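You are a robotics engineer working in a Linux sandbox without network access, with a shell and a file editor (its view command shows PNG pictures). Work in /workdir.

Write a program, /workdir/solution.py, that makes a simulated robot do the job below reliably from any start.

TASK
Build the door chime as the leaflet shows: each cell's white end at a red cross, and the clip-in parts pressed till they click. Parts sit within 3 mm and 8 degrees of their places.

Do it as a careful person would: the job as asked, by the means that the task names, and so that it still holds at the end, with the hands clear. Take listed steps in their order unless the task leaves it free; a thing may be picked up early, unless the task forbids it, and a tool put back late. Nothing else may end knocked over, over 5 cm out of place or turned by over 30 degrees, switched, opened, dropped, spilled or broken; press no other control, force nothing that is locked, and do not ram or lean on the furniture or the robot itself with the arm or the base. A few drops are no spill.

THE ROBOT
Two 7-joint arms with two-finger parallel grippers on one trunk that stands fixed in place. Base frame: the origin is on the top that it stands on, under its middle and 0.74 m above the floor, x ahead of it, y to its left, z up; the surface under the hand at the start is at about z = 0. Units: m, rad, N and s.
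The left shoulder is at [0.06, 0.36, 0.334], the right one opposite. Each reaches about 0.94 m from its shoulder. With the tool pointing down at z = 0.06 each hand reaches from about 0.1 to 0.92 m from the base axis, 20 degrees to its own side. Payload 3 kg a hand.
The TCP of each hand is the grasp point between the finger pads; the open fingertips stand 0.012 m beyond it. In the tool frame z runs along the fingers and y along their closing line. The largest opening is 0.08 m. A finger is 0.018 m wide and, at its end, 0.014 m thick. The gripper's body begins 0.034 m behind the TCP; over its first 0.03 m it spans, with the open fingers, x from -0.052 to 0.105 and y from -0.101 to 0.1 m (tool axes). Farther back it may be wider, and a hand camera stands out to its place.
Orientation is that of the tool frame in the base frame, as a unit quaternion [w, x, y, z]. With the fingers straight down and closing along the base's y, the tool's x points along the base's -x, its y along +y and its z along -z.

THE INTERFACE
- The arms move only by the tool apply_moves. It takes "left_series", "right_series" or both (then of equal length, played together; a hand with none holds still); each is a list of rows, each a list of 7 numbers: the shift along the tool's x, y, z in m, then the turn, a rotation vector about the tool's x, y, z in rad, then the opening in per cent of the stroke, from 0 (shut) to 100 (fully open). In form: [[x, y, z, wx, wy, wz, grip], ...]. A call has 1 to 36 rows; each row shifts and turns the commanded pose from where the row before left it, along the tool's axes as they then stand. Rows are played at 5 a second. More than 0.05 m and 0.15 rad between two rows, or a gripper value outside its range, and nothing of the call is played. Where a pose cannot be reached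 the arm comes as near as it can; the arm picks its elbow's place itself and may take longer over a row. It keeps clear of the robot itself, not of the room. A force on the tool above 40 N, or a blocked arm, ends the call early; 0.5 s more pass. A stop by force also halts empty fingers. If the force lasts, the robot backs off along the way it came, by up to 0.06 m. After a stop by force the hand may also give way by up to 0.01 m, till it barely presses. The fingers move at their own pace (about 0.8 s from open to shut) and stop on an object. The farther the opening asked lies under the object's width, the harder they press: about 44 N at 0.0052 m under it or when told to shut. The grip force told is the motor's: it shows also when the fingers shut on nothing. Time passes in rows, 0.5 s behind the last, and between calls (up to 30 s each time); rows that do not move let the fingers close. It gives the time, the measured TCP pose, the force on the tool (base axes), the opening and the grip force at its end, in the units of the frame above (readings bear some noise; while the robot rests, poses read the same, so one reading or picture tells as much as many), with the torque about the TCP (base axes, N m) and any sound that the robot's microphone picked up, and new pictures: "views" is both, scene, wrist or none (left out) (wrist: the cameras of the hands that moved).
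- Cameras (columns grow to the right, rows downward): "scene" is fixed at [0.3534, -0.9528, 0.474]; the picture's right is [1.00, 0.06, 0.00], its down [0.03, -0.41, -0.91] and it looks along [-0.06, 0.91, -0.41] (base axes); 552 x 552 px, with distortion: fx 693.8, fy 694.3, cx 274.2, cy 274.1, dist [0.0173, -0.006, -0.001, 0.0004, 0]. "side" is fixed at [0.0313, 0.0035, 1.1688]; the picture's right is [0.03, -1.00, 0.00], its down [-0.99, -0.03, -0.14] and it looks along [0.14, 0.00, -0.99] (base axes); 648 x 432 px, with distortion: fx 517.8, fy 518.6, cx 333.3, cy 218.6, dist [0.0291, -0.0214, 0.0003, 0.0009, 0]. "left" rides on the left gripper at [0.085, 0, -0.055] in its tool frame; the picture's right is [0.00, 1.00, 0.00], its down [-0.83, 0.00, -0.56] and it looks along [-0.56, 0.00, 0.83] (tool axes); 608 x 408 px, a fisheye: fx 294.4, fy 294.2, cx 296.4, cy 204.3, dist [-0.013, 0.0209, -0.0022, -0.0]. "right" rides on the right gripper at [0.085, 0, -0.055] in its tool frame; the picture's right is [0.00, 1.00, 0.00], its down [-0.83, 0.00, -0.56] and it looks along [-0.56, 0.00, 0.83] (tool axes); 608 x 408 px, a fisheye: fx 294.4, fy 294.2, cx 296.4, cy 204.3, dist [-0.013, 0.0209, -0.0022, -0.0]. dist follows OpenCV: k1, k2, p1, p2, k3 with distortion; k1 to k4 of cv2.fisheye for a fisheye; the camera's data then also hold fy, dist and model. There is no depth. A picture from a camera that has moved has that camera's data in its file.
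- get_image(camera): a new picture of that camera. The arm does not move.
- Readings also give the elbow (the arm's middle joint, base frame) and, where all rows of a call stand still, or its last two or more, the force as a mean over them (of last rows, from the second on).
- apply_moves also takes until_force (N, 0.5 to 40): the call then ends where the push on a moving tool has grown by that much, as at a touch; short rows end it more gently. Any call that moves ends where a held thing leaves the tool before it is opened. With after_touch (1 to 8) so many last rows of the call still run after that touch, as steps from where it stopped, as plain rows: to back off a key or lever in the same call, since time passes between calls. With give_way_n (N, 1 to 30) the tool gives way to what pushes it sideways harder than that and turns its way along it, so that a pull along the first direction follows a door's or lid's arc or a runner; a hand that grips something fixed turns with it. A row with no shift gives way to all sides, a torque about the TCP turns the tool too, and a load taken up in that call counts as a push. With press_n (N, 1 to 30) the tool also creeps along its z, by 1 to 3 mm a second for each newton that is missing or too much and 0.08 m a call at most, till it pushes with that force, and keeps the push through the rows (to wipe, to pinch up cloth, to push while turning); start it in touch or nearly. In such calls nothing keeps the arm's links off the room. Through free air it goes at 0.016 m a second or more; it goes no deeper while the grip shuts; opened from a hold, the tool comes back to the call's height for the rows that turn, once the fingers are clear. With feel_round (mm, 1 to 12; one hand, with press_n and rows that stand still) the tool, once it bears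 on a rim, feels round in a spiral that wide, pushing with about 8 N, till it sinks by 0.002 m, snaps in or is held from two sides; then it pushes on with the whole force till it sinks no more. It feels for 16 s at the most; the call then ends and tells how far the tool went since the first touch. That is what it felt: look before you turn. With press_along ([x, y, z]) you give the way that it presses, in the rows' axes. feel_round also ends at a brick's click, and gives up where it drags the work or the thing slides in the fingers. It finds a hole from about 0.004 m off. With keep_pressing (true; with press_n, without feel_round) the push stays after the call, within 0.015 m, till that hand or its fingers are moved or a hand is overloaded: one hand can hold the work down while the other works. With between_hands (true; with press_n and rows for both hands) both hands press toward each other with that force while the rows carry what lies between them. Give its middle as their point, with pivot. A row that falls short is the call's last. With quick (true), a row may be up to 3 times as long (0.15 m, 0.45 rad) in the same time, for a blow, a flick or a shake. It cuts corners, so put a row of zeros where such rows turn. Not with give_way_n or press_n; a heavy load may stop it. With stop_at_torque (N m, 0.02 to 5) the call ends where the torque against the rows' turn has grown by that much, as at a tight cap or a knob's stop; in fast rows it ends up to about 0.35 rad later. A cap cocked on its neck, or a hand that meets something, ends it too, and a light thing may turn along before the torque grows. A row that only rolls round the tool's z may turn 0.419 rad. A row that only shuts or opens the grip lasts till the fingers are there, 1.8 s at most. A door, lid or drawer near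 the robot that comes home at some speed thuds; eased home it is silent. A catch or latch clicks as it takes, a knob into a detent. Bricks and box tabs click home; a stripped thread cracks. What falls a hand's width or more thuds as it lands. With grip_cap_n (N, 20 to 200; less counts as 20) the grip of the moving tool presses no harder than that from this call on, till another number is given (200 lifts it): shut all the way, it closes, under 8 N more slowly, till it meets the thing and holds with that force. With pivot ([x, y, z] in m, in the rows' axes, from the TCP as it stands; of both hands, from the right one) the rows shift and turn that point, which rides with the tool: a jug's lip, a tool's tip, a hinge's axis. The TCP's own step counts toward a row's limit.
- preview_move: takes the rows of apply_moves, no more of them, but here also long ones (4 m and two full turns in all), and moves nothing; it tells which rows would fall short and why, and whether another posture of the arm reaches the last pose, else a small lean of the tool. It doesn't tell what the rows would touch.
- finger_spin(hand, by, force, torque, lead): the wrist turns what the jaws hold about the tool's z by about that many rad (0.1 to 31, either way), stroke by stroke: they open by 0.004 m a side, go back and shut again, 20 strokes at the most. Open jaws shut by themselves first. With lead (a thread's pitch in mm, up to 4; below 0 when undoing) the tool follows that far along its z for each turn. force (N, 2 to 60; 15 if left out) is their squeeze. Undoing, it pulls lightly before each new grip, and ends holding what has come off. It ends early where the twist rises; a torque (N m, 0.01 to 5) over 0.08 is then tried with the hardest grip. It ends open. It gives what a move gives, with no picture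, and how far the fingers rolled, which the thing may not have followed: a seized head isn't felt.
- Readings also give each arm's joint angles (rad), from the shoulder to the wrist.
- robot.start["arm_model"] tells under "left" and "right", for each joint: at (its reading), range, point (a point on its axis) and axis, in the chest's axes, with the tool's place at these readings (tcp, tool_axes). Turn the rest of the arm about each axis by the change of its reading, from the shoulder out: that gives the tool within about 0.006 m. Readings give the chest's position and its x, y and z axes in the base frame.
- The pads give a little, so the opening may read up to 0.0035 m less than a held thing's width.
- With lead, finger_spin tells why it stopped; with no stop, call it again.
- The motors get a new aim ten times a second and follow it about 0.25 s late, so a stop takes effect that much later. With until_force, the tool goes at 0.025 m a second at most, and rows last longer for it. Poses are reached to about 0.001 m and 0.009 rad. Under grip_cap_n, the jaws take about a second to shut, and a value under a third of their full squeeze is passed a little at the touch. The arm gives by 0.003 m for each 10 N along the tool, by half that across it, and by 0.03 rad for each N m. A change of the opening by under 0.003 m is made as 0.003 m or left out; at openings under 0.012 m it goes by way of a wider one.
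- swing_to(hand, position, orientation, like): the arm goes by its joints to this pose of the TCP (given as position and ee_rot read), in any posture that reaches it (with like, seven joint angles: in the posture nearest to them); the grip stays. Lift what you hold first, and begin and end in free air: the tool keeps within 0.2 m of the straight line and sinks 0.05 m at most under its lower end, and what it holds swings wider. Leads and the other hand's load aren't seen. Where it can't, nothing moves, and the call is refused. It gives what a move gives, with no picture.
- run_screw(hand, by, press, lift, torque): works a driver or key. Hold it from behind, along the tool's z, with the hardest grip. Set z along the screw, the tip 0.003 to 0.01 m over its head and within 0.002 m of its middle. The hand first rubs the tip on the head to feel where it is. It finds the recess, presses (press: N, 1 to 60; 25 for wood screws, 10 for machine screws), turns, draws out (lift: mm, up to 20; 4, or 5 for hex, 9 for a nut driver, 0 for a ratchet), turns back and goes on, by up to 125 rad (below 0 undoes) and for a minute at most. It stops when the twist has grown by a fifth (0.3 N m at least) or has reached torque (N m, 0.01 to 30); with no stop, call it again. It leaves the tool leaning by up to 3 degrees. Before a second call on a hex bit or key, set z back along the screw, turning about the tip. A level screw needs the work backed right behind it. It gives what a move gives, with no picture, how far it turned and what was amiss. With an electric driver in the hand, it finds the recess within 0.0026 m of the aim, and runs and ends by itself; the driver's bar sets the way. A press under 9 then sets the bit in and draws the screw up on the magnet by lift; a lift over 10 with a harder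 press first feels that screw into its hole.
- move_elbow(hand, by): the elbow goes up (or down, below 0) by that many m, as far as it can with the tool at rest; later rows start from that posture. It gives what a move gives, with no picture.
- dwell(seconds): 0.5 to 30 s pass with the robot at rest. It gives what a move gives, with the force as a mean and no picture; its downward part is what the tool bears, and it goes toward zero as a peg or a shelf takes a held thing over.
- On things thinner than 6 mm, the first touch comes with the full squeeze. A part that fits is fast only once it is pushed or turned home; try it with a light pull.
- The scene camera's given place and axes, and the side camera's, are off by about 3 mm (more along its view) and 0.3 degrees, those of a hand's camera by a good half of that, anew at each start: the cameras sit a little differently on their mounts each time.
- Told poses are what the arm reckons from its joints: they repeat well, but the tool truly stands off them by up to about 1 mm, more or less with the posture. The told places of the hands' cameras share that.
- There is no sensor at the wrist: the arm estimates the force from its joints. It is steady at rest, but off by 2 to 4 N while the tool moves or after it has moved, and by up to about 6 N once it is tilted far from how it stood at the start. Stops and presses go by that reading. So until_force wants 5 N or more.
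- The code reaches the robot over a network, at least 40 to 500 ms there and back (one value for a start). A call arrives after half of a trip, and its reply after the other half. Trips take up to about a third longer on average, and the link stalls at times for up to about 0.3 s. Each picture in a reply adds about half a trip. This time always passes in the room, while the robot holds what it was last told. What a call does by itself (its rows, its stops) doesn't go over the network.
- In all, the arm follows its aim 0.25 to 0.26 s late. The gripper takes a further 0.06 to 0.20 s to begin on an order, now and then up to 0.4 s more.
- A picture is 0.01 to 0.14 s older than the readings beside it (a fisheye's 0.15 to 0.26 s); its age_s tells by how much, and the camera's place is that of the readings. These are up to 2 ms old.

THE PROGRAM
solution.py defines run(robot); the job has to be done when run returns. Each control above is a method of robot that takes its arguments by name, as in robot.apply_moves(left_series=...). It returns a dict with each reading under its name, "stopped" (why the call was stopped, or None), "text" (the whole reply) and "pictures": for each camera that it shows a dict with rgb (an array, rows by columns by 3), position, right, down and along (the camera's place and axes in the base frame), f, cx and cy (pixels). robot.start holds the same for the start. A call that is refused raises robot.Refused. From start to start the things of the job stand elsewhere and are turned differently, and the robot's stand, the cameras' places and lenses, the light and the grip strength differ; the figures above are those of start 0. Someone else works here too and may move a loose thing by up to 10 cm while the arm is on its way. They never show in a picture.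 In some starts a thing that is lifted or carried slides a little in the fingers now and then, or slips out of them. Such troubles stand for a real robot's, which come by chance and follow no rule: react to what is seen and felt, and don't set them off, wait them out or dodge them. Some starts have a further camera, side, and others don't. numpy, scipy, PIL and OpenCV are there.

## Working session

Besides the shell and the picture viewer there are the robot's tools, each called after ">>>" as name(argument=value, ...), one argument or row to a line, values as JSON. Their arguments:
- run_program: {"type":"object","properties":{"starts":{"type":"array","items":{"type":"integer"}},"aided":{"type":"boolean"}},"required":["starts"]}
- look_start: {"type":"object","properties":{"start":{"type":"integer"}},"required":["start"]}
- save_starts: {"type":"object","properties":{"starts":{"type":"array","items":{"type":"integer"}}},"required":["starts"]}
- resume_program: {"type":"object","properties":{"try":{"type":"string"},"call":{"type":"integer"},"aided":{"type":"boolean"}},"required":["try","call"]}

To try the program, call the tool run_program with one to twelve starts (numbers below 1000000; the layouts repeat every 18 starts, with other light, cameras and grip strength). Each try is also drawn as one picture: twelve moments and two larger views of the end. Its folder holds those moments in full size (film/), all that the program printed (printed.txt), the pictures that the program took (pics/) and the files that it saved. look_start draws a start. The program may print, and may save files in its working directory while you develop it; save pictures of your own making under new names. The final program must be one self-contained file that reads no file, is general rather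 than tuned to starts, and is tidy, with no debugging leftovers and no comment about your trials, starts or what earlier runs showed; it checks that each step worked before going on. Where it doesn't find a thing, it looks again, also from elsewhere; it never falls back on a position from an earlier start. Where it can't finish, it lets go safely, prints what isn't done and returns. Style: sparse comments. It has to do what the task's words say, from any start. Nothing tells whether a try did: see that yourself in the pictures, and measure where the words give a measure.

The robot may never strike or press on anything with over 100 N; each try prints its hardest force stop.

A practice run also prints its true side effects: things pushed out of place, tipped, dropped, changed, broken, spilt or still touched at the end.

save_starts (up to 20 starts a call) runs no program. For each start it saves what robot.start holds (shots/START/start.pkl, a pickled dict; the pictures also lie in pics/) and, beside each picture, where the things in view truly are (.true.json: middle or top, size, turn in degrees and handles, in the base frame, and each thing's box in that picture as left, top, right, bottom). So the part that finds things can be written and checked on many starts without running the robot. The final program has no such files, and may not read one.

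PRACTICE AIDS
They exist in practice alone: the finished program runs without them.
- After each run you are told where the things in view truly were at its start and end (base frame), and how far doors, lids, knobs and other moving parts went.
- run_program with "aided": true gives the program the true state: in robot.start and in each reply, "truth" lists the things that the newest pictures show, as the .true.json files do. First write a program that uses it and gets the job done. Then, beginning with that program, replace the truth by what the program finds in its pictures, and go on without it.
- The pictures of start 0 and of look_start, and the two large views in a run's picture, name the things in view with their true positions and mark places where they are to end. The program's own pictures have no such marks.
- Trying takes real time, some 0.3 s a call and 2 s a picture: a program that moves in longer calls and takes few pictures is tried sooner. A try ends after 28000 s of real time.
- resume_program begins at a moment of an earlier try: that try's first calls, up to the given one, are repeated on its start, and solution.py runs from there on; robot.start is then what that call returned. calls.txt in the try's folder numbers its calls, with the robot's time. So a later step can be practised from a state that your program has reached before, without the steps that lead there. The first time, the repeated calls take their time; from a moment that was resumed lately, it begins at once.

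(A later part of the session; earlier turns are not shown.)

>>> run_program(
  starts=[113,102,103,104,105,106,107,108,109,110,111,112],
  aided=true,
)

```text
start 113: the program ran to its end; ended at 471 s after 167 calls; force stops 2, the hardest at 40 N; side effects: none; picture: runs/026_start113/film.png
truly, at the start (base frame, m): long tone bar middle [0.45, 0.505, 0.019], turned -90.0 degrees; short tone bar middle [0.5, 0.505, 0.019], turned -90.0 degrees; chime cell middle [0.472, 0.003, 0.017], turned 180.0 degrees; chime cell middle [0.472, -0.083, 0.017], turned 180.0 degrees; bar mount middle [0.507, 0.209, 0.008], turned -58.0 degrees; bar mount middle [0.399, 0.571, 0.008], turned -9.0 degrees; bar mount middle [0.499, 0.296, 0.008], turned 168.0 degrees; bar mount middle [0.56, 0.542, 0.008], turned 41.0 degrees; long resonator middle [0.154, 0.536, 0.01], turned -91.0 degrees; short resonator middle [0.285, 0.444, 0.01], turned -143.0 degrees; striker coil middle [0.146, 0.124, 0.012], turned 138.0 degrees; striker coil middle [0.498, -0.219, 0.012], turned -170.0 degrees; terminal block middle [0.53, -0.099, 0.007], turned -112.0 degrees; cell strap middle [0.395, -0.173, 0.006], turned 49.0 degrees; door chime leaflet middle [0.684, 0.138, 0.133], turned -93.0 degrees; chime back plate middle [0.345, 0.22, 0.022], turned -90.0 degrees
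truly, at the end (base frame, m): long tone bar middle [0.45, 0.505, 0.019], turned -90.0 degrees; short tone bar middle [0.5, 0.505, 0.019], turned -90.0 degrees; chime cell middle [0.472, 0.003, 0.017], turned 180.0 degrees; chime cell middle [0.33, 0.145, 0.02], turned 180.0 degrees; bar mount middle [0.507, 0.209, 0.008], turned -58.0 degrees; bar mount middle [0.399, 0.571, 0.008], turned -9.0 degrees; bar mount middle [0.299, 0.172, 0.019], turned -90.0 degrees; bar mount middle [0.56, 0.542, 0.008], turned 41.0 degrees; long resonator middle [0.154, 0.536, 0.01], turned -91.0 degrees; short resonator middle [0.426, 0.227, 0.024], turned -90.0 degrees; striker coil middle [0.146, 0.124, 0.012], turned 138.0 degrees; striker coil middle [0.498, -0.219, 0.012], turned -170.0 degrees; terminal block middle [0.53, -0.099, 0.007], turned -112.0 degrees; cell strap middle [0.349, 0.144, 0.04], turned -90.0 degrees; chime back plate middle [0.35, 0.227, 0.022], turned -90.0 degrees; door chime leaflet middle [0.684, 0.138, 0.133], turned -93.0 degrees

start 102: the program ran to its end; ended at 658 s after 245 calls; force stops 0; side effects: none; picture: runs/026_start102/film.png
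truly, at the start (base frame, m): long tone bar middle [0.45, 0.205, 0.019], turned -90.0 degrees; short tone bar middle [0.5, 0.205, 0.019], turned -90.0 degrees; chime cell middle [0.472, -0.297, 0.017], turned 180.0 degrees; chime cell middle [0.472, -0.383, 0.017], turned 180.0 degrees; bar mount middle [0.335, 0.25, 0.008], turned 165.0 degrees; bar mount middle [0.251, 0.289, 0.008], turned -4.0 degrees; bar mount middle [0.546, 0.114, 0.008], turned -3.0 degrees; bar mount middle [0.4, 0.121, 0.008], turned -141.0 degrees; long resonator middle [0.514, 0.049, 0.01], turned -175.0 degrees; short resonator middle [0.271, 0.197, 0.01], turned -93.0 degrees; striker coil middle [0.59, -0.341, 0.012], turned -84.0 degrees; striker coil middle [0.389, -0.397, 0.012], turned 156.0 degrees; terminal block middle [0.517, -0.208, 0.007], turned -168.0 degrees; cell strap middle [0.549, -0.431, 0.006], turned 88.0 degrees; door chime leaflet middle [0.687, -0.077, 0.133], turned -94.0 degrees; chime back plate middle [0.345, -0.08, 0.022], turned -90.0 degrees
truly, at the end (base frame, m): long tone bar middle [0.45, 0.205, 0.019], turned -90.0 degrees; short tone bar middle [0.5, 0.205, 0.019], turned -90.0 degrees; chime cell middle [0.319, -0.163, 0.02], turned 179.0 degrees; chime cell middle [0.472, -0.383, 0.017], turned 180.0 degrees; bar mount middle [0.335, 0.25, 0.008], turned 165.0 degrees; bar mount middle [0.251, 0.289, 0.008], turned -4.0 degrees; bar mount middle [0.546, 0.114, 0.008], turned -3.0 degrees; bar mount middle [0.4, 0.121, 0.008], turned -141.0 degrees; long resonator middle [0.514, 0.049, 0.01], turned -175.0 degrees; short resonator middle [0.271, 0.197, 0.01], turned -93.0 degrees; striker coil middle [0.59, -0.341, 0.012], turned -84.0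 degrees; striker coil middle [0.389, -0.397, 0.012], turned 156.0 degrees; terminal block middle [0.43, -0.58, 0.007], turned 180.0 degrees; cell strap middle [0.339, -0.163, 0.04], turned -93.0 degrees; chime back plate middle [0.341, -0.08, 0.022], turned -91.0 degrees; door chime leaflet middle [0.687, -0.077, 0.133], turned -94.0 degrees
the cell has slid in the fingers; trying again
the cell has slid in the fingers; trying again
the strap is not where it was; trying again
the strap is not where it was; trying again
the strap is not where it was; trying again
the strap is not where it was; trying again
the right arm stopped: stopped in row 6 (right hand): the held thing left the tool; the commanded pose is now the measured one; trying again
the strap has slid in the fingers; trying again
the left arm stopped: stopped in row 12 (left hand): the held thing left the tool; the commanded pose is now the measured one; trying again
the strap is not where it was; trying again
no way to bring the strap to its place; trying again

start 103: the program ran to its end; ended at 520 s after 204 calls; force stops 2, the hardest at 40 N; side effects: none; picture: runs/026_start103/film.png
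truly, at the start (base frame, m): long tone bar middle [0.45, 0.205, 0.019], turned -90.0 degrees; short tone bar middle [0.5, 0.205, 0.019], turned -90.0 degrees; chime cell middle [0.472, -0.297, 0.017], turned 180.0 degrees; chime cell middle [0.472, -0.383, 0.017], turned 180.0 degrees; bar mount middle [0.33, 0.239, 0.008], turned -97.0 degrees; bar mount middle [0.555, 0.266, 0.008], turned -16.0 degrees; bar mount middle [0.401, 0.317, 0.008], turned 155.0 degrees; bar mount middle [0.587, 0.152, 0.008], turned 143.0 degrees; long resonator middle [0.334, 0.109, 0.01], turned 26.0 degrees; short resonator middle [0.243, 0.269, 0.01], turned -60.0 degrees; striker coil middle [0.426, -0.567, 0.012], turned -154.0 degrees; striker coil middle [0.505, -0.109, 0.012], turned -138.0 degrees; terminal block middle [0.376, -0.412, 0.007], turned 175.0 degrees; cell strap middle [0.551, -0.395, 0.006], turned 113.0 degrees; door chime leaflet middle [0.664, -0.105, 0.133], turned -91.0 degrees; tape measure middle [0.72, -0.66, 0.033], turned -75.0 degrees
truly, at the end (base frame, m): long tone bar middle [0.45, 0.205, 0.019], turned -90.0 degrees; short tone bar middle [0.5, 0.205, 0.019], turned -90.0 degrees; chime cell middle [0.325, -0.153, 0.02], turned 179.0 degrees; chime cell middle [0.472, -0.383, 0.017], turned 180.0 degrees; bar mount middle [0.296, -0.125, 0.019], turned -91.0 degrees; bar mount middle [0.555, 0.266, 0.008], turned -16.0 degrees; bar mount middle [0.401, 0.317, 0.008], turned 155.0 degrees; bar mount middle [0.587, 0.152, 0.008], turned 143.0 degrees; long resonator middle [0.334, 0.109, 0.01], turned 26.0 degrees; short resonator middle [0.243, 0.269, 0.01], turned -60.0 degrees; striker coil middle [0.426, -0.567, 0.012], turned -154.0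 degrees; striker coil middle [0.505, -0.109, 0.012], turned -138.0 degrees; terminal block middle [0.376, -0.412, 0.007], turned 175.0 degrees; cell strap middle [0.345, -0.154, 0.04], turned 89.0 degrees; chime back plate middle [0.347, -0.071, 0.022], turned -91.0 degrees; door chime leaflet middle [0.664, -0.105, 0.133], turned -91.0 degrees
the cell has slid in the fingers; trying again
the cell has slid in the fingers; trying again
the strap has slid in the fingers; trying again

start 104: the program ran to its end; ended at 435 s after 159 calls; force stops 2, the hardest at 40 N; side effects: none; picture: runs/026_start104/film.png
truly, at the start (base frame, m): long tone bar middle [0.45, 0.305, 0.019], turned -90.0 degrees; short tone bar middle [0.5, 0.305, 0.019], turned -90.0 degrees; chime cell middle [0.472, -0.197, 0.017], turned 180.0 degrees; chime cell middle [0.472, -0.283, 0.017], turned 180.0 degrees; bar mount middle [0.511, 0.099, 0.008], turned 35.0 degrees; bar mount middle [0.234, 0.18, 0.008], turned 8.0 degrees; bar mount middle [0.248, 0.317, 0.008], turned -178.0 degrees; bar mount middle [0.3, 0.326, 0.008], turned -134.0 degrees; long resonator middle [0.633, 0.331, 0.01], turned -48.0 degrees; short resonator middle [0.34, 0.246, 0.01], turned 71.0 degrees; striker coil middle [0.384, -0.31, 0.012], turned 108.0 degrees; striker coil middle [0.565, -0.321, 0.012], turned 26.0 degrees; terminal block middle [0.153, -0.091, 0.007], turned -148.0 degrees; cell strap middle [0.553, -0.007, 0.006], turned 167.0 degrees; door chime leaflet middle [0.698, 0.05, 0.133], turned -93.0 degrees; chime back plate middle [0.345, 0.02, 0.022], turned -90.0 degrees
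truly, at the end (base frame, m): long tone bar middle [0.45, 0.305, 0.019], turned -90.0 degrees; short tone bar middle [0.5, 0.305, 0.019], turned -90.0 degrees; chime cell middle [0.472, -0.197, 0.017], turned 180.0 degrees; chime cell middle [0.327, -0.063, 0.02], turned -180.0 degrees; bar mount middle [0.511, 0.099, 0.008], turned 35.0 degrees; bar mount middle [0.297, -0.035, 0.019], turned -90.0 degrees; bar mount middle [0.248, 0.317, 0.008], turned -178.0 degrees; bar mount middle [0.3, 0.326, 0.008], turned -134.0 degrees; long resonator middle [0.633, 0.331, 0.01], turned -48.0 degrees; short resonator middle [0.423, 0.021, 0.024], turned -90.0 degrees; striker coil middle [0.384, -0.31, 0.012], turned 108.0 degrees; striker coil middle [0.565, -0.321, 0.012], turned 26.0 degrees; terminal block middle [0.153, -0.091, 0.007], turned -148.0 degrees; cell strap middle [0.347, -0.063, 0.04], turned -90.0 degrees; chime back plate middle [0.346, 0.02, 0.022], turned -90.0 degrees; door chime leaflet middle [0.698, 0.05, 0.133], turned -93.0 degrees
the strap is not where it was; trying again

start 105: the program ran to its end; ended at 541 s after 193 calls; force stops 5, the hardest at 40 N; side effects: none; picture: runs/026_start105/film.png
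truly, at the start (base frame, m): long tone bar middle [0.45, 0.305, 0.019], turned -90.0 degrees; short tone bar middle [0.5, 0.305, 0.019], turned -90.0 degrees; chime cell middle [0.472, -0.197, 0.017], turned 180.0 degrees; chime cell middle [0.472, -0.283, 0.017], turned 180.0 degrees; bar mount middle [0.532, 0.201, 0.008], turned -19.0 degrees; bar mount middle [0.362, 0.238, 0.008], turned 90.0 degrees; bar mount middle [0.664, 0.246, 0.008], turned 154.0 degrees; bar mount middle [0.398, 0.194, 0.008], turned 146.0 degrees; long resonator middle [0.271, 0.317, 0.01], turned 64.0 degrees; short resonator middle [0.366, 0.337, 0.01], turned 115.0 degrees; striker coil middle [0.62, -0.296, 0.012], turned 141.0 degrees; striker coil middle [0.518, -0.08, 0.012], turned 143.0 degrees; terminal block middle [0.396, -0.276, 0.007], turned -92.0 degrees; cell strap middle [0.382, -0.402, 0.006], turned -73.0 degrees; door chime leaflet middle [0.686, -0.023, 0.133], turned -92.0 degrees; chime back plate middle [0.345, 0.02, 0.022], turned -90.0 degrees
truly, at the end (base frame, m): long tone bar middle [0.45, 0.305, 0.019], turned -90.0 degrees; short tone bar middle [0.5, 0.305, 0.019], turned -90.0 degrees; chime cell middle [0.472, -0.197, 0.017], turned 180.0 degrees; chime cell middle [0.313, -0.056, 0.02], turned -2.0 degrees; bar mount middle [0.532, 0.201, 0.008], turned -19.0 degrees; bar mount middle [0.362, 0.238, 0.008], turned 90.0 degrees; bar mount middle [0.664, 0.246, 0.008], turned 154.0 degrees; bar mount middle [0.286, -0.027, 0.019], turned -91.0 degrees; long resonator middle [0.271, 0.317, 0.01], turned 64.0 degrees; short resonator middle [0.414, 0.024, 0.024], turned -92.0 degrees; striker coil middle [0.62, -0.296, 0.012], turned 141.0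 degrees; striker coil middle [0.518, -0.08, 0.012], turned 143.0 degrees; terminal block middle [0.396, -0.276, 0.007], turned -92.0 degrees; cell strap middle [0.335, -0.056, 0.04], turned 88.0 degrees; chime back plate middle [0.337, 0.027, 0.022], turned -92.0 degrees; door chime leaflet middle [0.686, -0.023, 0.133], turned -92.0 degrees

start 106: the program ran to its end; ended at 498 s after 193 calls; force stops 3, the hardest at 40 N; side effects: none; picture: runs/026_start106/film.png
truly, at the start (base frame, m): long tone bar middle [0.4, 0.255, 0.019], turned -90.0 degrees; short tone bar middle [0.45, 0.255, 0.019], turned -90.0 degrees; chime cell middle [0.422, -0.247, 0.017], turned 180.0 degrees; chime cell middle [0.422, -0.333, 0.017], turned 180.0 degrees; bar mount middle [0.162, 0.202, 0.008], turned 41.0 degrees; bar mount middle [0.447, 0.07, 0.008], turned -76.0 degrees; bar mount middle [0.355, 0.358, 0.008], turned -14.0 degrees; bar mount middle [0.145, 0.251, 0.008], turned 71.0 degrees; long resonator middle [0.279, 0.289, 0.01], turned 115.0 degrees; short resonator middle [0.185, 0.144, 0.01], turned 10.0 degrees; striker coil middle [0.099, -0.159, 0.012], turned -38.0 degrees; striker coil middle [0.315, -0.408, 0.012], turned -157.0 degrees; terminal block middle [0.442, -0.153, 0.007], turned -114.0 degrees; cell strap middle [0.27, -0.254, 0.006], turned -61.0 degrees; door chime leaflet middle [0.643, -0.062, 0.133], turned -90.0 degrees; chime back plate middle [0.295, -0.03, 0.022], turned -90.0 degrees
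truly, at the end (base frame, m): long tone bar middle [0.4, 0.255, 0.019], turned -90.0 degrees; short tone bar middle [0.45, 0.255, 0.019], turned -90.0 degrees; chime cell middle [0.27, -0.106, 0.02], turned -1.0 degrees; chime cell middle [0.422, -0.333, 0.017], turned 180.0 degrees; bar mount middle [0.162, 0.202, 0.008], turned 41.0 degrees; bar mount middle [0.447, 0.07, 0.008], turned -76.0 degrees; bar mount middle [0.355, 0.358, 0.008], turned -14.0 degrees; bar mount middle [0.145, 0.251, 0.008], turned 71.0 degrees; long resonator middle [0.279, 0.289, 0.01], turned 115.0 degrees; short resonator middle [0.185, 0.144, 0.01], turned 10.0 degrees; striker coil middle [0.099, -0.159, 0.012], turned -38.0 degrees; striker coil middle [0.315, -0.408, 0.012], turned -157.0 degrees; terminal block middle [0.442, -0.153, 0.007], turned -114.0 degrees; cell strap middle [0.292, -0.107, 0.04], turned 90.0 degrees; chime back plate middle [0.294, -0.024, 0.022], turned -91.0 degrees; door chime leaflet middle [0.643, -0.062, 0.133], turned -90.0 degrees
the cell has slid in the fingers; trying again
the strap is not where it was; trying again
the strap is not where it was; trying again
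the fingers did not get the strap; trying again

start 107: the program ran to its end; ended at 567 s after 196 calls; force stops 5, the hardest at 40 N; side effects: none; picture: runs/026_start107/film.png
truly, at the start (base frame, m): long tone bar middle [0.45, 0.255, 0.019], turned -90.0 degrees; short tone bar middle [0.5, 0.255, 0.019], turned -90.0 degrees; chime cell middle [0.472, -0.247, 0.017], turned 180.0 degrees; chime cell middle [0.472, -0.333, 0.017], turned 180.0 degrees; bar mount middle [0.543, 0.303, 0.008], turned -70.0 degrees; bar mount middle [0.165, 0.006, 0.008], turned -46.0 degrees; bar mount middle [0.217, 0.203, 0.008], turned -25.0 degrees; bar mount middle [0.55, 0.124, 0.008], turned 58.0 degrees; long resonator middle [0.53, -0.003, 0.01], turned 31.0 degrees; short resonator middle [0.339, 0.165, 0.01], turned 18.0 degrees; striker coil middle [0.582, -0.379, 0.012], turned 37.0 degrees; striker coil middle [0.607, -0.263, 0.012], turned 73.0 degrees; terminal block middle [0.5, -0.151, 0.007], turned -70.0 degrees; cell strap middle [0.207, -0.296, 0.006], turned 26.0 degrees; door chime leaflet middle [0.701, -0.008, 0.133], turned -91.0 degrees; chime back plate middle [0.345, -0.03, 0.022], turned -90.0 degrees
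truly, at the end (base frame, m): long tone bar middle [0.45, 0.255, 0.019], turned -90.0 degrees; short tone bar middle [0.5, 0.255, 0.019], turned -90.0 degrees; chime cell middle [0.328, -0.11, 0.02], turned -180.0 degrees; chime cell middle [0.472, -0.333, 0.017], turned 180.0 degrees; bar mount middle [0.298, -0.082, 0.019], turned -90.0 degrees; bar mount middle [0.165, 0.006, 0.008], turned -46.0 degrees; bar mount middle [0.217, 0.203, 0.008], turned -25.0 degrees; bar mount middle [0.55, 0.124, 0.008], turned 58.0 degrees; long resonator middle [0.53, -0.003, 0.01], turned 31.0 degrees; short resonator middle [0.424, -0.026, 0.024], turned -90.0 degrees; striker coil middle [0.582, -0.379, 0.012], turned 37.0 degrees; striker coil middle [0.607, -0.263, 0.012], turned 73.0 degrees; terminal block middle [0.5, -0.151, 0.007], turned -70.0 degrees; cell strap middle [0.348, -0.109, 0.04], turned -90.0 degrees; chime back plate middle [0.347, -0.026, 0.022], turned -90.0 degrees; door chime leaflet middle [0.701, -0.008, 0.133], turned -91.0 degrees

start 108: the program ran to its end; ended at 504 s after 199 calls; force stops 2, the hardest at 40 N; side effects: none; picture: runs/026_start108/film.png
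truly, at the start (base frame, m): long tone bar middle [0.35, 0.305, 0.019], turned -90.0 degrees; short tone bar middle [0.4, 0.305, 0.019], turned -90.0 degrees; chime cell middle [0.372, -0.197, 0.017], turned 180.0 degrees; chime cell middle [0.372, -0.283, 0.017], turned 180.0 degrees; bar mount middle [0.381, 0.185, 0.008], turned 45.0 degrees; bar mount middle [0.293, 0.22, 0.008], turned -30.0 degrees; bar mount middle [0.207, 0.31, 0.008], turned -2.0 degrees; bar mount middle [0.232, 0.41, 0.008], turned 13.0 degrees; long resonator middle [0.43, 0.043, 0.01], turned -103.0 degrees; short resonator middle [0.113, 0.238, 0.01], turned -137.0 degrees; striker coil middle [0.44, -0.204, 0.012], turned 7.0 degrees; striker coil middle [0.249, -0.404, 0.012], turned 33.0 degrees; terminal block middle [0.148, -0.245, 0.007], turned -36.0 degrees; cell strap middle [0.235, -0.233, 0.006], turned 124.0 degrees; door chime leaflet middle [0.591, 0.02, 0.133], turned -92.0 degrees; chime back plate middle [0.245, 0.02, 0.022], turned -90.0 degrees
truly, at the end (base frame, m): long tone bar middle [0.35, 0.305, 0.019], turned -90.0 degrees; short tone bar middle [0.4, 0.305, 0.019], turned -90.0 degrees; chime cell middle [0.226, -0.062, 0.02], turned 0.0 degrees; chime cell middle [0.372, -0.283, 0.017], turned 180.0 degrees; bar mount middle [0.196, -0.034, 0.019], turned -90.0 degrees; bar mount middle [0.293, 0.22, 0.008], turned -30.0 degrees; bar mount middle [0.207, 0.31, 0.008], turned -2.0 degrees; bar mount middle [0.232, 0.41, 0.008], turned 13.0 degrees; long resonator middle [0.43, 0.043, 0.01], turned -103.0 degrees; short resonator middle [0.113, 0.238, 0.01], turned -137.0 degrees; striker coil middle [0.44, -0.204, 0.012], turned 7.0 degrees; striker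 coil middle [0.249, -0.404, 0.012], turned 33.0 degrees; terminal block middle [0.148, -0.245, 0.007], turned -36.0 degrees; cell strap middle [0.246, -0.062, 0.04], turned -90.0 degrees; chime back plate middle [0.246, 0.021, 0.022], turned -90.0 degrees; door chime leaflet middle [0.591, 0.02, 0.133], turned -92.0 degrees
the strap is not where it was; trying again
the strap is not where it was; trying again
the strap is not where it was; trying again
the strap is not where it was; trying again

start 109: the program ran to its end; ended at 511 s after 198 calls; force stops 10, the hardest at 40 N; side effects: none; picture: runs/026_start109/film.png
truly, at the start (base frame, m): long tone bar middle [0.45, 0.505, 0.019], turned -90.0 degrees; short tone bar middle [0.5, 0.505, 0.019], turned -90.0 degrees; chime cell middle [0.472, 0.003, 0.017], turned 180.0 degrees; chime cell middle [0.472, -0.083, 0.017], turned 180.0 degrees; bar mount middle [0.617, 0.47, 0.008], turned 116.0 degrees; bar mount middle [0.418, 0.39, 0.008], turned 108.0 degrees; bar mount middle [0.526, 0.345, 0.008], turned 12.0 degrees; bar mount middle [0.268, 0.639, 0.008], turned -66.0 degrees; long resonator middle [0.272, 0.53, 0.01], turned -141.0 degrees; short resonator middle [0.388, 0.467, 0.01], turned -111.0 degrees; striker coil middle [0.407, -0.128, 0.012], turned -13.0 degrees; striker coil middle [0.351, 0.005, 0.012], turned -35.0 degrees; terminal block middle [0.21, -0.228, 0.007], turned -37.0 degrees; cell strap middle [0.555, -0.081, 0.006], turned -86.0 degrees; door chime leaflet middle [0.679, 0.173, 0.133], turned -89.0 degrees; chime back plate middle [0.345, 0.22, 0.022], turned -90.0 degrees
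truly, at the end (base frame, m): long tone bar middle [0.45, 0.505, 0.019], turned -90.0 degrees; short tone bar middle [0.5, 0.505, 0.019], turned -90.0 degrees; chime cell middle [0.472, 0.002, 0.017], turned 180.0 degrees; chime cell middle [0.325, 0.144, 0.02], turned 0.0 degrees; bar mount middle [0.617, 0.47, 0.008], turned 116.0 degrees; bar mount middle [0.418, 0.39, 0.008], turned 108.0 degrees; bar mount middle [0.526, 0.345, 0.008], turned 12.0 degrees; bar mount middle [0.268, 0.639, 0.008], turned -66.0 degrees; long resonator middle [0.272, 0.53, 0.01], turned -141.0 degrees; short resonator middle [0.388, 0.467, 0.01], turned -111.0 degrees; striker coil middle [0.407, -0.128, 0.012], turned -13.0 degrees; striker coil middle [0.351, 0.005, 0.012], turned -35.0 degrees; terminal block middle [0.21, -0.228, 0.007], turned -37.0 degrees; cell strap middle [0.347, 0.145, 0.04], turned 89.0 degrees; chime back plate middle [0.347, 0.228, 0.022], turned -90.0 degrees; door chime leaflet middle [0.679, 0.173, 0.133], turned -89.0 degrees
the cell has slid in the fingers; trying again
the cell does not go into its place; trying again

start 110: the program ran to its end; ended at 529 s after 201 calls; force stops 2, the hardest at 40 N; side effects: none; picture: runs/026_start110/film.png
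truly, at the start (base frame, m): long tone bar middle [0.4, 0.155, 0.019], turned -90.0 degrees; short tone bar middle [0.45, 0.155, 0.019], turned -90.0 degrees; chime cell middle [0.422, -0.347, 0.017], turned 180.0 degrees; chime cell middle [0.422, -0.433, 0.017], turned 180.0 degrees; bar mount middle [0.119, -0.118, 0.008], turned 34.0 degrees; bar mount middle [0.451, -0.093, 0.008], turned 30.0 degrees; bar mount middle [0.338, 0.134, 0.008], turned 177.0 degrees; bar mount middle [0.295, 0.129, 0.008], turned -52.0 degrees; long resonator middle [0.177, 0.066, 0.01], turned -23.0 degrees; short resonator middle [0.146, 0.243, 0.01], turned -169.0 degrees; striker coil middle [0.471, -0.222, 0.012], turned 41.0 degrees; striker coil middle [0.319, -0.421, 0.012], turned -114.0 degrees; terminal block middle [0.333, -0.503, 0.007], turned -16.0 degrees; cell strap middle [0.467, -0.487, 0.006], turned -89.0 degrees; door chime leaflet middle [0.646, -0.132, 0.133], turned -87.0 degrees; chime back plate middle [0.295, -0.13, 0.022], turned -90.0 degrees
truly, at the end (base frame, m): long tone bar middle [0.4, 0.155, 0.019], turned -90.0 degrees; short tone bar middle [0.45, 0.155, 0.019], turned -90.0 degrees; chime cell middle [0.422, -0.347, 0.017], turned 180.0 degrees; chime cell middle [0.281, -0.212, 0.02], turned 0.0 degrees; bar mount middle [0.119, -0.118, 0.008], turned 34.0 degrees; bar mount middle [0.252, -0.185, 0.019], turned -90.0 degrees; bar mount middle [0.338, 0.134, 0.008], turned 177.0 degrees; bar mount middle [0.295, 0.129, 0.008], turned -52.0 degrees; long resonator middle [0.177, 0.066, 0.01], turned -23.0 degrees; short resonator middle [0.146, 0.243, 0.01], turned -169.0 degrees; striker coil middle [0.471, -0.222, 0.012], turned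 41.0 degrees; striker coil middle [0.319, -0.421, 0.012], turned -114.0 degrees; terminal block middle [0.333, -0.503, 0.007], turned -16.0 degrees; cell strap middle [0.302, -0.212, 0.04], turned 90.0 degrees; chime back plate middle [0.302, -0.129, 0.022], turned -90.0 degrees; door chime leaflet middle [0.646, -0.132, 0.133], turned -87.0 degrees

start 111: the program ran to its end; ended at 609 s after 208 calls; force stops 4, the hardest at 40 N; side effects: none; picture: runs/026_start111/film.png
truly, at the start (base frame, m): long tone bar middle [0.45, 0.305, 0.019], turned -90.0 degrees; short tone bar middle [0.5, 0.305, 0.019], turned -90.0 degrees; chime cell middle [0.472, -0.197, 0.017], turned 180.0 degrees; chime cell middle [0.472, -0.283, 0.017], turned 180.0 degrees; bar mount middle [0.127, 0.261, 0.008], turned -29.0 degrees; bar mount middle [0.491, 0.091, 0.008], turned -169.0 degrees; bar mount middle [0.253, 0.226, 0.008], turned 150.0 degrees; bar mount middle [0.491, 0.181, 0.008], turned 109.0 degrees; long resonator middle [0.516, 0.013, 0.01], turned 173.0 degrees; short resonator middle [0.387, 0.312, 0.01], turned 122.0 degrees; striker coil middle [0.379, -0.423, 0.012], turned -95.0 degrees; striker coil middle [0.295, -0.282, 0.012], turned 150.0 degrees; terminal block middle [0.376, -0.36, 0.007], turned -102.0 degrees; cell strap middle [0.309, -0.184, 0.006], turned -89.0 degrees; door chime leaflet middle [0.696, 0.052, 0.133], turned -90.0 degrees; chime back plate middle [0.345, 0.02, 0.022], turned -90.0 degrees
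truly, at the end (base frame, m): long tone bar middle [0.45, 0.305, 0.019], turned -90.0 degrees; short tone bar middle [0.5, 0.305, 0.019], turned -90.0 degrees; chime cell middle [0.472, -0.197, 0.017], turned 180.0 degrees; chime cell middle [0.33, -0.061, 0.02], turned 179.0 degrees; bar mount middle [0.127, 0.261, 0.008], turned -29.0 degrees; bar mount middle [0.491, 0.091, 0.008], turned -169.0 degrees; bar mount middle [0.253, 0.226, 0.008], turned 150.0 degrees; bar mount middle [0.3, -0.032, 0.019], turned -91.0 degrees; long resonator middle [0.516, 0.013, 0.01], turned 173.0 degrees; short resonator middle [0.427, 0.021, 0.024], turned -91.0 degrees; striker coil middle [0.379, -0.423, 0.012], turned -95.0 degrees; striker coil middle [0.295, -0.282, 0.012], turned 150.0 degrees; terminal block middle [0.376, -0.36, 0.007], turned -102.0 degrees; cell strap middle [0.35, -0.061, 0.04], turned 89.0 degrees; chime back plate middle [0.351, 0.022, 0.022], turned -91.0 degrees; door chime leaflet middle [0.696, 0.052, 0.133], turned -90.0 degrees

start 112: the program ran to its end; ended at 507 s after 186 calls; force stops 2, the hardest at 40 N; side effects: none; picture: runs/026_start112/film.png
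truly, at the start (base frame, m): long tone bar middle [0.45, 0.305, 0.019], turned -90.0 degrees; short tone bar middle [0.5, 0.305, 0.019], turned -90.0 degrees; chime cell middle [0.472, -0.197, 0.017], turned 180.0 degrees; chime cell middle [0.472, -0.283, 0.017], turned 180.0 degrees; bar mount middle [0.221, 0.345, 0.008], turned -92.0 degrees; bar mount middle [0.57, 0.258, 0.008], turned -90.0 degrees; bar mount middle [0.51, 0.084, 0.008], turned 43.0 degrees; bar mount middle [0.278, 0.19, 0.008], turned -163.0 degrees; long resonator middle [0.358, 0.392, 0.01], turned 165.0 degrees; short resonator middle [0.601, 0.323, 0.01], turned 104.0 degrees; striker coil middle [0.333, -0.215, 0.012], turned -62.0 degrees; striker coil middle [0.215, -0.37, 0.012], turned 2.0 degrees; terminal block middle [0.355, -0.413, 0.007], turned 111.0 degrees; cell strap middle [0.529, -0.159, 0.006], turned -168.0 degrees; door chime leaflet middle [0.68, -0.039, 0.133], turned -88.0 degrees; tape measure middle [0.72, -0.56, 0.033], turned -75.0 degrees
truly, at the end (base frame, m): long tone bar middle [0.45, 0.305, 0.019], turned -90.0 degrees; short tone bar middle [0.5, 0.305, 0.019], turned -90.0 degrees; chime cell middle [0.472, -0.197, 0.017], turned 180.0 degrees; chime cell middle [0.324, -0.059, 0.02], turned 180.0 degrees; bar mount middle [0.221, 0.345, 0.008], turned -92.0 degrees; bar mount middle [0.57, 0.258, 0.008], turned -90.0 degrees; bar mount middle [0.51, 0.084, 0.008], turned 43.0 degrees; bar mount middle [0.293, -0.031, 0.019], turned -90.0 degrees; long resonator middle [0.358, 0.392, 0.01], turned 165.0 degrees; short resonator middle [0.601, 0.323, 0.01], turned 104.0 degrees; striker coil middle [0.333, -0.215, 0.012], turned -62.0 degrees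; striker coil middle [0.215, -0.37, 0.012], turned 2.0 degrees; terminal block middle [0.355, -0.413, 0.007], turned 111.0 degrees; cell strap middle [0.343, -0.059, 0.04], turned -90.0 degrees; chime back plate middle [0.343, 0.024, 0.022], turned -90.0 degrees; door chime leaflet middle [0.68, -0.039, 0.133], turned -88.0 degrees
the strap has slid in the fingers; trying again
```

```bash
cd /workdir; export OMP_NUM_THREADS=1; python - <<'EOF'
from dev import *
import re,glob
ims=[]
for s in range(102,114):
    d=f'runs/026_start{s}'; L=open(d+'/log.txt').read().split('\n')
    i=[k for k,l in enumerate(L) if 'move strap' in l and 'True False' in l][-1]
    vs=[re.search(r'\[v(\d+)\]',l)[1] for l in L[i:] if re.search(r'\[v(\d+)\]',l)]
    j=[k for k,l in enumerate(L) if 'inspect strap' in l][0]
    vv=[re.search(r'\[v(\d+)\]',l)[1] for l in L[:j] if re.search(r'\[v(\d+)\]',l)][-2]
    v=loadv(f'{d}/v{vs[2]}.pkl'); P=v.d['plate']
    u,w=np.meshgrid(np.linspace(40,125,255),np.linspace(45,-45,270))
    pts=apply(P,np.stack([u,w,0*u+10],-1)*MM)
    im=cv2.remap(v.image,v.project(pts).astype(np.float32),None,cv2.INTER_CUBIC).clip(0,255).astype(np.uint8)
    cv2.putText(im,str(s),(5,25),0,.8,(0,255,255),2); ims.append(im)
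save('v/a.png',grid(ims,6))
EOF
grep -h TRIAL runs/026_*/log.txt | awk '{print $3,$4}' | sort | uniq -c
```

```text
      9 bar_mount c2
     10 bar_mount none
      9 bar_mount w1.5
      9 bar_mount w2.5
     16 cell c2
     19 cell hard
     63 cell none
     19 cell w1.5
     16 cell w2.5
      3 short_resonator c2
      4 short_resonator none
      3 short_resonator w1.5
      6 short_resonator w2.5
     19 strap c2
     66 strap none
     20 strap w1.5
     19 strap w2.5
```

View /workdir/v/a.png

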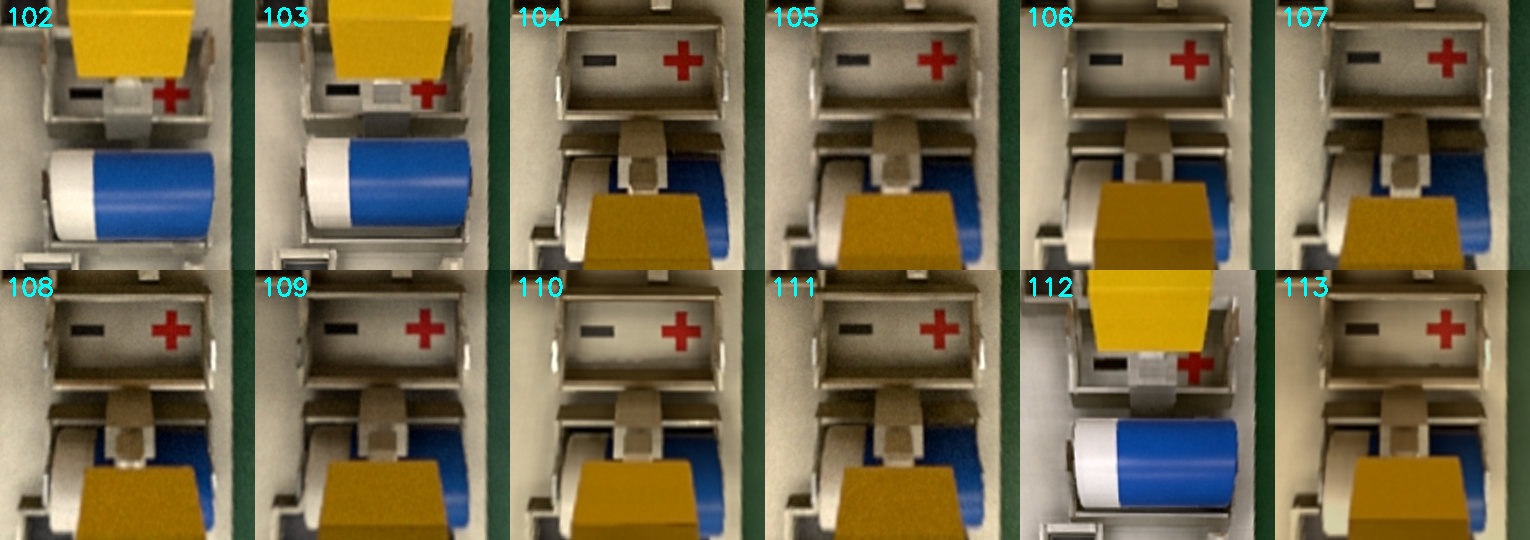

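```bash
cd /workdir && ls && grep -h TRIAL runs/026_*/log.txt | head -20 && grep -h TRIAL runs/026_*/log.txt | wc -l
```

```text
__pycache__
ba.py
bb.py
bc.py
bs.py
build.sh
bundle.py
cal.py
cs.py
dev.py
e1.py
ed.py
exp
fake.py
fake0.py
fb.py
fb2.py
fb3.py
fb4.py
fk.sh
gt.py
ho.py
kin0.py
l2.sh
lb.sh
lg.sh
lib0.py
m_parts.py
m_plate.py
m_plate2.py
m_plate3.py
mc.py
mc2.py
mc3.py
mksub.py
mktruth.py
nw.py
pb.py
pd.py
picks.py
pics
plan_test.py
plate_fit.pkl
plate_fit3.pkl
pt.py
rp.py
runs
sb.py
shots
show.py
show2.py
solution.py
src
src_bak1
src_bak10
src_bak11
src_bak2
src_bak3
src_bak4
src_bak5
src_bak6
src_bak7
src_bak8
src_bak9
start0
sv.py
sv2.py
t1.py
t2.py
t3.py
t4.py
t5.py
t6.py
truth.py
v
vis.py
x.py
 208.2 TRIAL cell c2 8.3 5.3 -0.2 off 0.3 -0.5 plate 1.3 False
 213.5 TRIAL cell none -0.4 -0.4 -0.4 off -0.1 -0.2 plate 0.9 False
 218.8 TRIAL cell none -0.5 -0.5 -0.5 off -0.6 0.2 plate 0.2 False
 224.0 TRIAL cell none -0.5 -0.5 -0.5 off -0.3 0.3 plate 0.4 False
 229.3 TRIAL cell none -0.5 -0.5 -0.5 off 0.4 0.4 plate 0.3 False
 234.8 TRIAL cell none -0.7 -0.7 -0.7 off 0.5 0.3 plate 0.5 False
 240.3 TRIAL cell none -0.8 -0.8 -0.8 off 0.1 0.8 plate 0.2 False
 244.1 TRIAL cell none 17.1 17.1 17.1 off 0.5 0.9 plate 0.2 False
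 251.1 TRIAL cell none -0.8 -0.8 -0.8 off 0.1 0.4 plate 1.0 False
 260.1 TRIAL cell hard 7.3 5.5 5.5 off -0.1 -0.4 plate 1.0 False
 573.1 TRIAL strap none 2.5 2.5 2.5 off 0.4 0.2 plate 0.5 False
 582.7 TRIAL strap w2.5 9.1 6.2 2.4 off -0.6 -0.7 plate 0.9 False
 587.6 TRIAL strap none 1.8 1.8 1.8 off 0.0 -0.1 plate 1.0 False
 598.6 TRIAL strap c2 8.0 5.6 2.0 off 1.0 -0.2 plate 0.8 False
 604.4 TRIAL strap none 2.0 2.0 2.0 off -0.0 0.3 plate 1.4 False
 609.8 TRIAL strap none 1.8 1.8 1.8 off 0.1 0.4 plate 0.2 False
 614.9 TRIAL strap none 1.9 1.9 1.9 off -0.0 0.2 plate 0.1 False
 625.5 TRIAL strap w1.5 8.8 8.4 8.4 off 0.1 -0.4 plate 1.0 False
 631.0 TRIAL strap none 2.3 2.3 2.3 off 0.2 0.0 plate 0.4 False
 635.9 TRIAL strap none 2.3 2.3 2.3 off 0.2 1.0 plate 0.4 False
310
```

```bash
cd /workdir && cat exp/e14.py && wc -l src/*
```

```text
RNG = [None]
def wiggle(arm, home, amp, pre, cell):
    low = shifted(home, (arm.pose[2, 3] - home[2, 3] - pre * MM) * EZ)
    offs = [(0, 0), (0, amp), (0, -amp), (0, 0)] + ([] if cell else [(amp, 0), (-amp, 0), (0, 0)])
    arm.play([low @ frame((x * MM, y * MM, 0)) for x, y in offs for _ in range(2)], until_force=30)
def circle(arm, home, amp, pre, cell):
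    low = shifted(home, (arm.pose[2, 3] - home[2, 3] - pre * MM) * EZ)
    offs = [(0, 0)] + [(amp * np.sin(a), amp * np.cos(a)) for a in np.radians(np.arange(0, 391, 30))] + [(0, 0)]
    arm.play([low @ frame((x * MM, y * MM, 0)) for x, y in offs], until_force=30)
_ins = Builder.insert
def _insert(self, arm, move):
    part, kind, rng = arm.held, arm.held.kind, RNG[0]
    view = self.carry(arm, move.pose)
    floor = {CELL: 0.0, STRAP: 3.0}.get(kind, 2.0) * MM
    names = ['hard', 'w1.5', 'w2.5', 'c2'] if kind is CELL else ['w1.5', 'w2.5', 'c2']
    k = int(rng.integers(12)); arm.clicked = False
    for trial in range(10 if kind in (CELL, STRAP) else 7):
        self.check_hold(part, view, MM)
        before = self.plate
        self.follow_plate(view)
        off = rng.normal(0, 0.45, 3) * MM * [1, 1, 0]
        home = self.plate @ move.seat @ inverse(part.in_hand) @ frame(off)
        def down():
            arm.lower(shifted(home, (floor - (6 * MM if kind is CELL else 0)) * EZ), 15, 13 * MM if kind is CELL else 7 * MM)
            return (arm.pose[2, 3] - home[2, 3]) / MM
        if kind is CELL:
            h0 = down()
        else:
            arm.lower(shifted(home, (floor - 1 * MM) * EZ), 12, 9 * MM); h0 = (arm.pose[2, 3] - home[2, 3]) / MM
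        name, h1, h2 = 'none', h0, h0
        if h0 > floor / MM + 0.7 + (kind is CELL) and h0 < 11:
            k += 1; name = names[k % len(names)]
            if name == 'hard':
                arm.lower(shifted(home, -10 * MM * EZ), 28, 17 * MM)
            else:
                (circle if name[0] == 'c' else wiggle)(arm, home, float(name[1:]), 3, kind is CELL)
            h1 = (arm.pose[2, 3] - home[2, 3]) / MM
            if kind is CELL: h2 = down()
            else:
                arm.lower(shifted(home, (floor - 1 * MM) * EZ), 12, 9 * MM); h2 = (arm.pose[2, 3] - home[2, 3]) / MM
        note('TRIAL', kind.name.replace(' ', '_'), name, '%.1f %.1f %.1f' % (h0, h1, h2), 'off %.1f %.1f' % tuple(off[:2] / MM), 'plate %.1f' % (gap(before, self.plate)[0] / MM), arm.clicked)
        if arm.clicked: return 0.0
        view = arm.rise(0.025, look=True)
    return _ins(self, arm, move)
Builder.insert = _insert

def run(robot):
    RNG[0] = np.random.default_rng(int(abs(robot.start['left_position'][0]) * 1e5) + 1)
    builder = Builder(robot)
    try:
        builder.survey()
        for step in (4, 5, 8, 7):
            if _clock[0] < 470:
                builder.install(*STEPS[step])
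    except Trouble as trouble:
        print('stopped', trouble)
   133 src/a_geom.py
   124 src/b_models.py
   239 src/c_view.py
   117 src/c_wfind.py
   228 src/c_xchart.py
    86 src/d_arm.py
   119 src/e_room.py
   294 src/f_move.py
   111 src/g_grips.py
   218 src/h_bench.py
   118 src/i_plan.py
   554 src/j_work.py
  2341 total
```

```bash
cd /workdir && grep -h TRIAL runs/026_*/log.txt | python -c "
import sys, collections
d=collections.defaultdict(list)
for l in sys.stdin:
    p=l.split()
    d[(p[2],p[3])].append((float(p[4]),float(p[5]),float(p[6]),p[-1],float(p[-2])))
for k in sorted(d):
    v=d[k]
    print(k,len(v))
    if k[1]!='none':
        print('   ',' '.join('%.1f/%.1f/%.1f%s'%(a,b,c,'C' if e=='True' else '') for a,b,c,e,f in v))
    else:
        print('   ',' '.join('%.1f%s'%(a,'C' if e=='True' else '') for a,b,c,e,f in v))
"
```

```text
('bar_mount', 'c2') 9
    4.0/1.0/1.1 4.0/0.0/0.0C 4.3/0.0/0.1C 4.0/-0.2/-0.1C 4.1/0.9/0.9 4.2/1.6/1.7 4.1/1.4/1.2 3.1/1.1/1.2 3.9/1.3/1.2
('bar_mount', 'none') 10
    1.3 2.3 1.5 1.8 1.2 1.4 1.3 1.6 1.4 1.3
('bar_mount', 'w1.5') 9
    4.3/4.1/3.9 4.0/-0.2/-0.2C 5.3/3.9/3.8 4.2/3.7/4.2 3.5/1.2/1.3 4.3/1.1/1.1 3.7/-0.6/-0.6C 4.5/1.3/1.5 4.0/3.6/-0.3C
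('bar_mount', 'w2.5') 9
    3.7/1.3/1.3 3.4/1.0/1.0 4.2/1.2/1.2 3.8/0.8/0.8 4.6/1.9/1.5 4.5/1.2/1.2 4.7/1.9/1.0 3.9/1.2/1.4 4.3/1.4/1.4
('cell', 'c2') 16
    8.3/5.3/-0.2 8.6/8.5/8.2 6.9/7.0/6.1 8.1/5.1/0.7 8.2/8.3/8.1 7.7/5.2/-0.1 8.5/8.3/8.4 8.3/5.4/0.0 7.6/7.5/6.4 7.6/5.2/0.1 7.8/4.7/-0.5 7.6/4.5/-0.5 7.8/4.9/-0.4 8.2/8.1/8.1 8.0/8.2/8.2 8.3/5.3/-0.3
('cell', 'hard') 19
    7.3/5.5/5.5 8.6/8.3/8.7 5.3/5.1/-1.1 8.2/8.0/8.3 8.2/8.5/8.6 8.3/7.9/8.2 8.5/0.0/-0.1 8.6/9.0/8.6 8.6/8.2/8.5 8.3/7.7/0.0 7.9/8.0/8.3 6.2/5.9/6.0 7.6/4.7/5.0 7.5/6.0/6.1 7.9/7.6/8.0 7.7/7.8/8.1 8.6/8.4/8.2 8.1/8.0/7.9 8.4/6.6/-0.1
('cell', 'none') 63
    -0.4 -0.5 -0.5 -0.5 -0.7 -0.8 17.1 -0.8 -0.1 -0.1 -0.3 -0.2 -0.1 0.0 -0.1 0.1 15.1 14.9 14.7 14.8 14.6 14.8 -0.1 0.1 0.0 0.1 0.0 -0.2 -0.1 0.0 0.1 -0.3 -0.3 17.6 17.0 15.3 15.3 15.5 15.2 15.2 -0.1 14.3 14.2 14.2 14.1 13.9 17.2 15.1 15.9 15.1 15.3 15.3 14.9 -0.1 17.4 -0.2 0.0 -0.1 0.9 -0.3 0.2 -0.3 -0.1
('cell', 'w1.5') 19
    8.5/8.6/8.6 8.7/8.1/8.2 5.1/5.0/5.5 8.5/8.1/7.7 8.2/8.3/7.4 8.7/4.8/0.1 8.4/4.9/-0.2 8.7/8.4/8.3 8.5/8.5/8.9 8.2/8.3/8.3 8.0/8.1/8.3 5.6/6.1/5.9 4.8/1.1/-0.2 6.0/6.0/6.0 8.4/8.4/8.8 7.9/7.6/8.2 8.2/8.1/8.6 8.3/5.5/-0.2 7.9/8.3/8.1
('cell', 'w2.5') 16
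    8.4/5.6/2.2 7.3/4.3/-1.1 8.2/8.0/8.7 8.1/5.2/-0.2 8.3/5.0/0.0 8.7/5.2/0.1 8.6/5.3/0.0 8.4/8.1/8.2 8.1/5.1/-0.3 8.2/5.0/-0.4 8.0/4.4/0.0 8.1/7.6/7.9 7.8/4.8/-0.6 8.1/4.7/-0.1 8.0/8.3/8.3 7.6/5.4/0.0
('short_resonator', 'c2') 3
    4.3/-0.1/-0.0C 4.3/1.7/1.2 3.6/-0.0/-0.0C
('short_resonator', 'none') 4
    1.3 1.3 1.6 1.8
('short_resonator', 'w1.5') 3
    4.4/1.3/1.4 3.7/1.0/1.4 4.6/1.3/1.2
('short_resonator', 'w2.5') 6
    4.2/0.2/0.4C 4.4/-0.1/-0.0C 3.7/1.6/1.3 4.5/2.1/1.3 4.4/1.1/1.4 4.5/2.1/1.1
('strap', 'c2') 19
    8.0/5.6/2.0 7.8/4.8/1.5 7.3/4.4/1.6 7.3/4.3/1.7 7.3/4.8/1.5 7.7/5.0/2.0 8.4/5.4/1.9 7.9/5.0/2.1 8.4/5.4/1.6 7.1/4.0/2.3 6.9/4.1/1.9 7.4/4.3/2.8 8.5/5.5/2.1 9.0/5.6/2.4 7.3/4.5/2.2 8.5/5.8/1.7 8.0/5.3/1.5 8.2/4.8/2.3 7.5/5.2/1.6
('strap', 'none') 66
    2.5 1.8 2.0 1.8 1.9 2.3 2.3 1.7 1.9 2.0 2.5 2.1 2.5 1.7 2.8 2.1 2.3 2.2 1.9 2.1 2.9 2.9 2.8 2.8 2.8 2.9 2.7 2.9 3.0 2.4 2.1 2.2 1.7 2.1 2.8 1.9 1.9 2.1 1.6 1.9 2.5 2.1 2.2 2.4 2.6 2.8 1.8 2.1 1.6 2.4 2.1 2.2 2.1 1.7 2.1 2.4 2.8 1.4 2.4 2.3 1.5 2.3 2.6 2.8 2.3 2.2
('strap', 'w1.5') 20
    8.8/8.4/8.4 7.7/4.8/1.9 7.5/4.9/1.6 7.3/4.1/2.2 7.7/4.3/2.6 8.1/5.6/1.8 7.7/4.9/1.3 9.4/6.5/2.9 7.5/4.5/1.7 8.0/5.4/1.7 6.9/3.7/2.8 8.0/6.8/0.5 7.4/4.2/2.4 7.7/4.6/2.3 7.5/4.8/1.6 9.3/6.7/2.2 7.8/4.6/2.3 6.7/4.3/2.0 8.8/7.5/1.8 7.6/4.9/2.1
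('strap', 'w2.5') 19
    9.1/6.2/2.4 7.9/4.9/2.1 7.0/3.9/2.0 7.3/4.3/2.5 7.7/4.7/1.9 8.1/5.2/1.7 7.6/4.3/1.6 7.1/4.4/2.3 7.3/4.1/2.5 7.5/4.7/1.4 7.4/4.2/2.0 7.4/4.3/2.6 7.0/4.3/1.7 7.7/7.4/7.9 8.0/5.3/2.2 7.4/4.7/1.9 7.2/4.0/2.3 7.6/4.5/2.6 7.9/4.8/2.4
```

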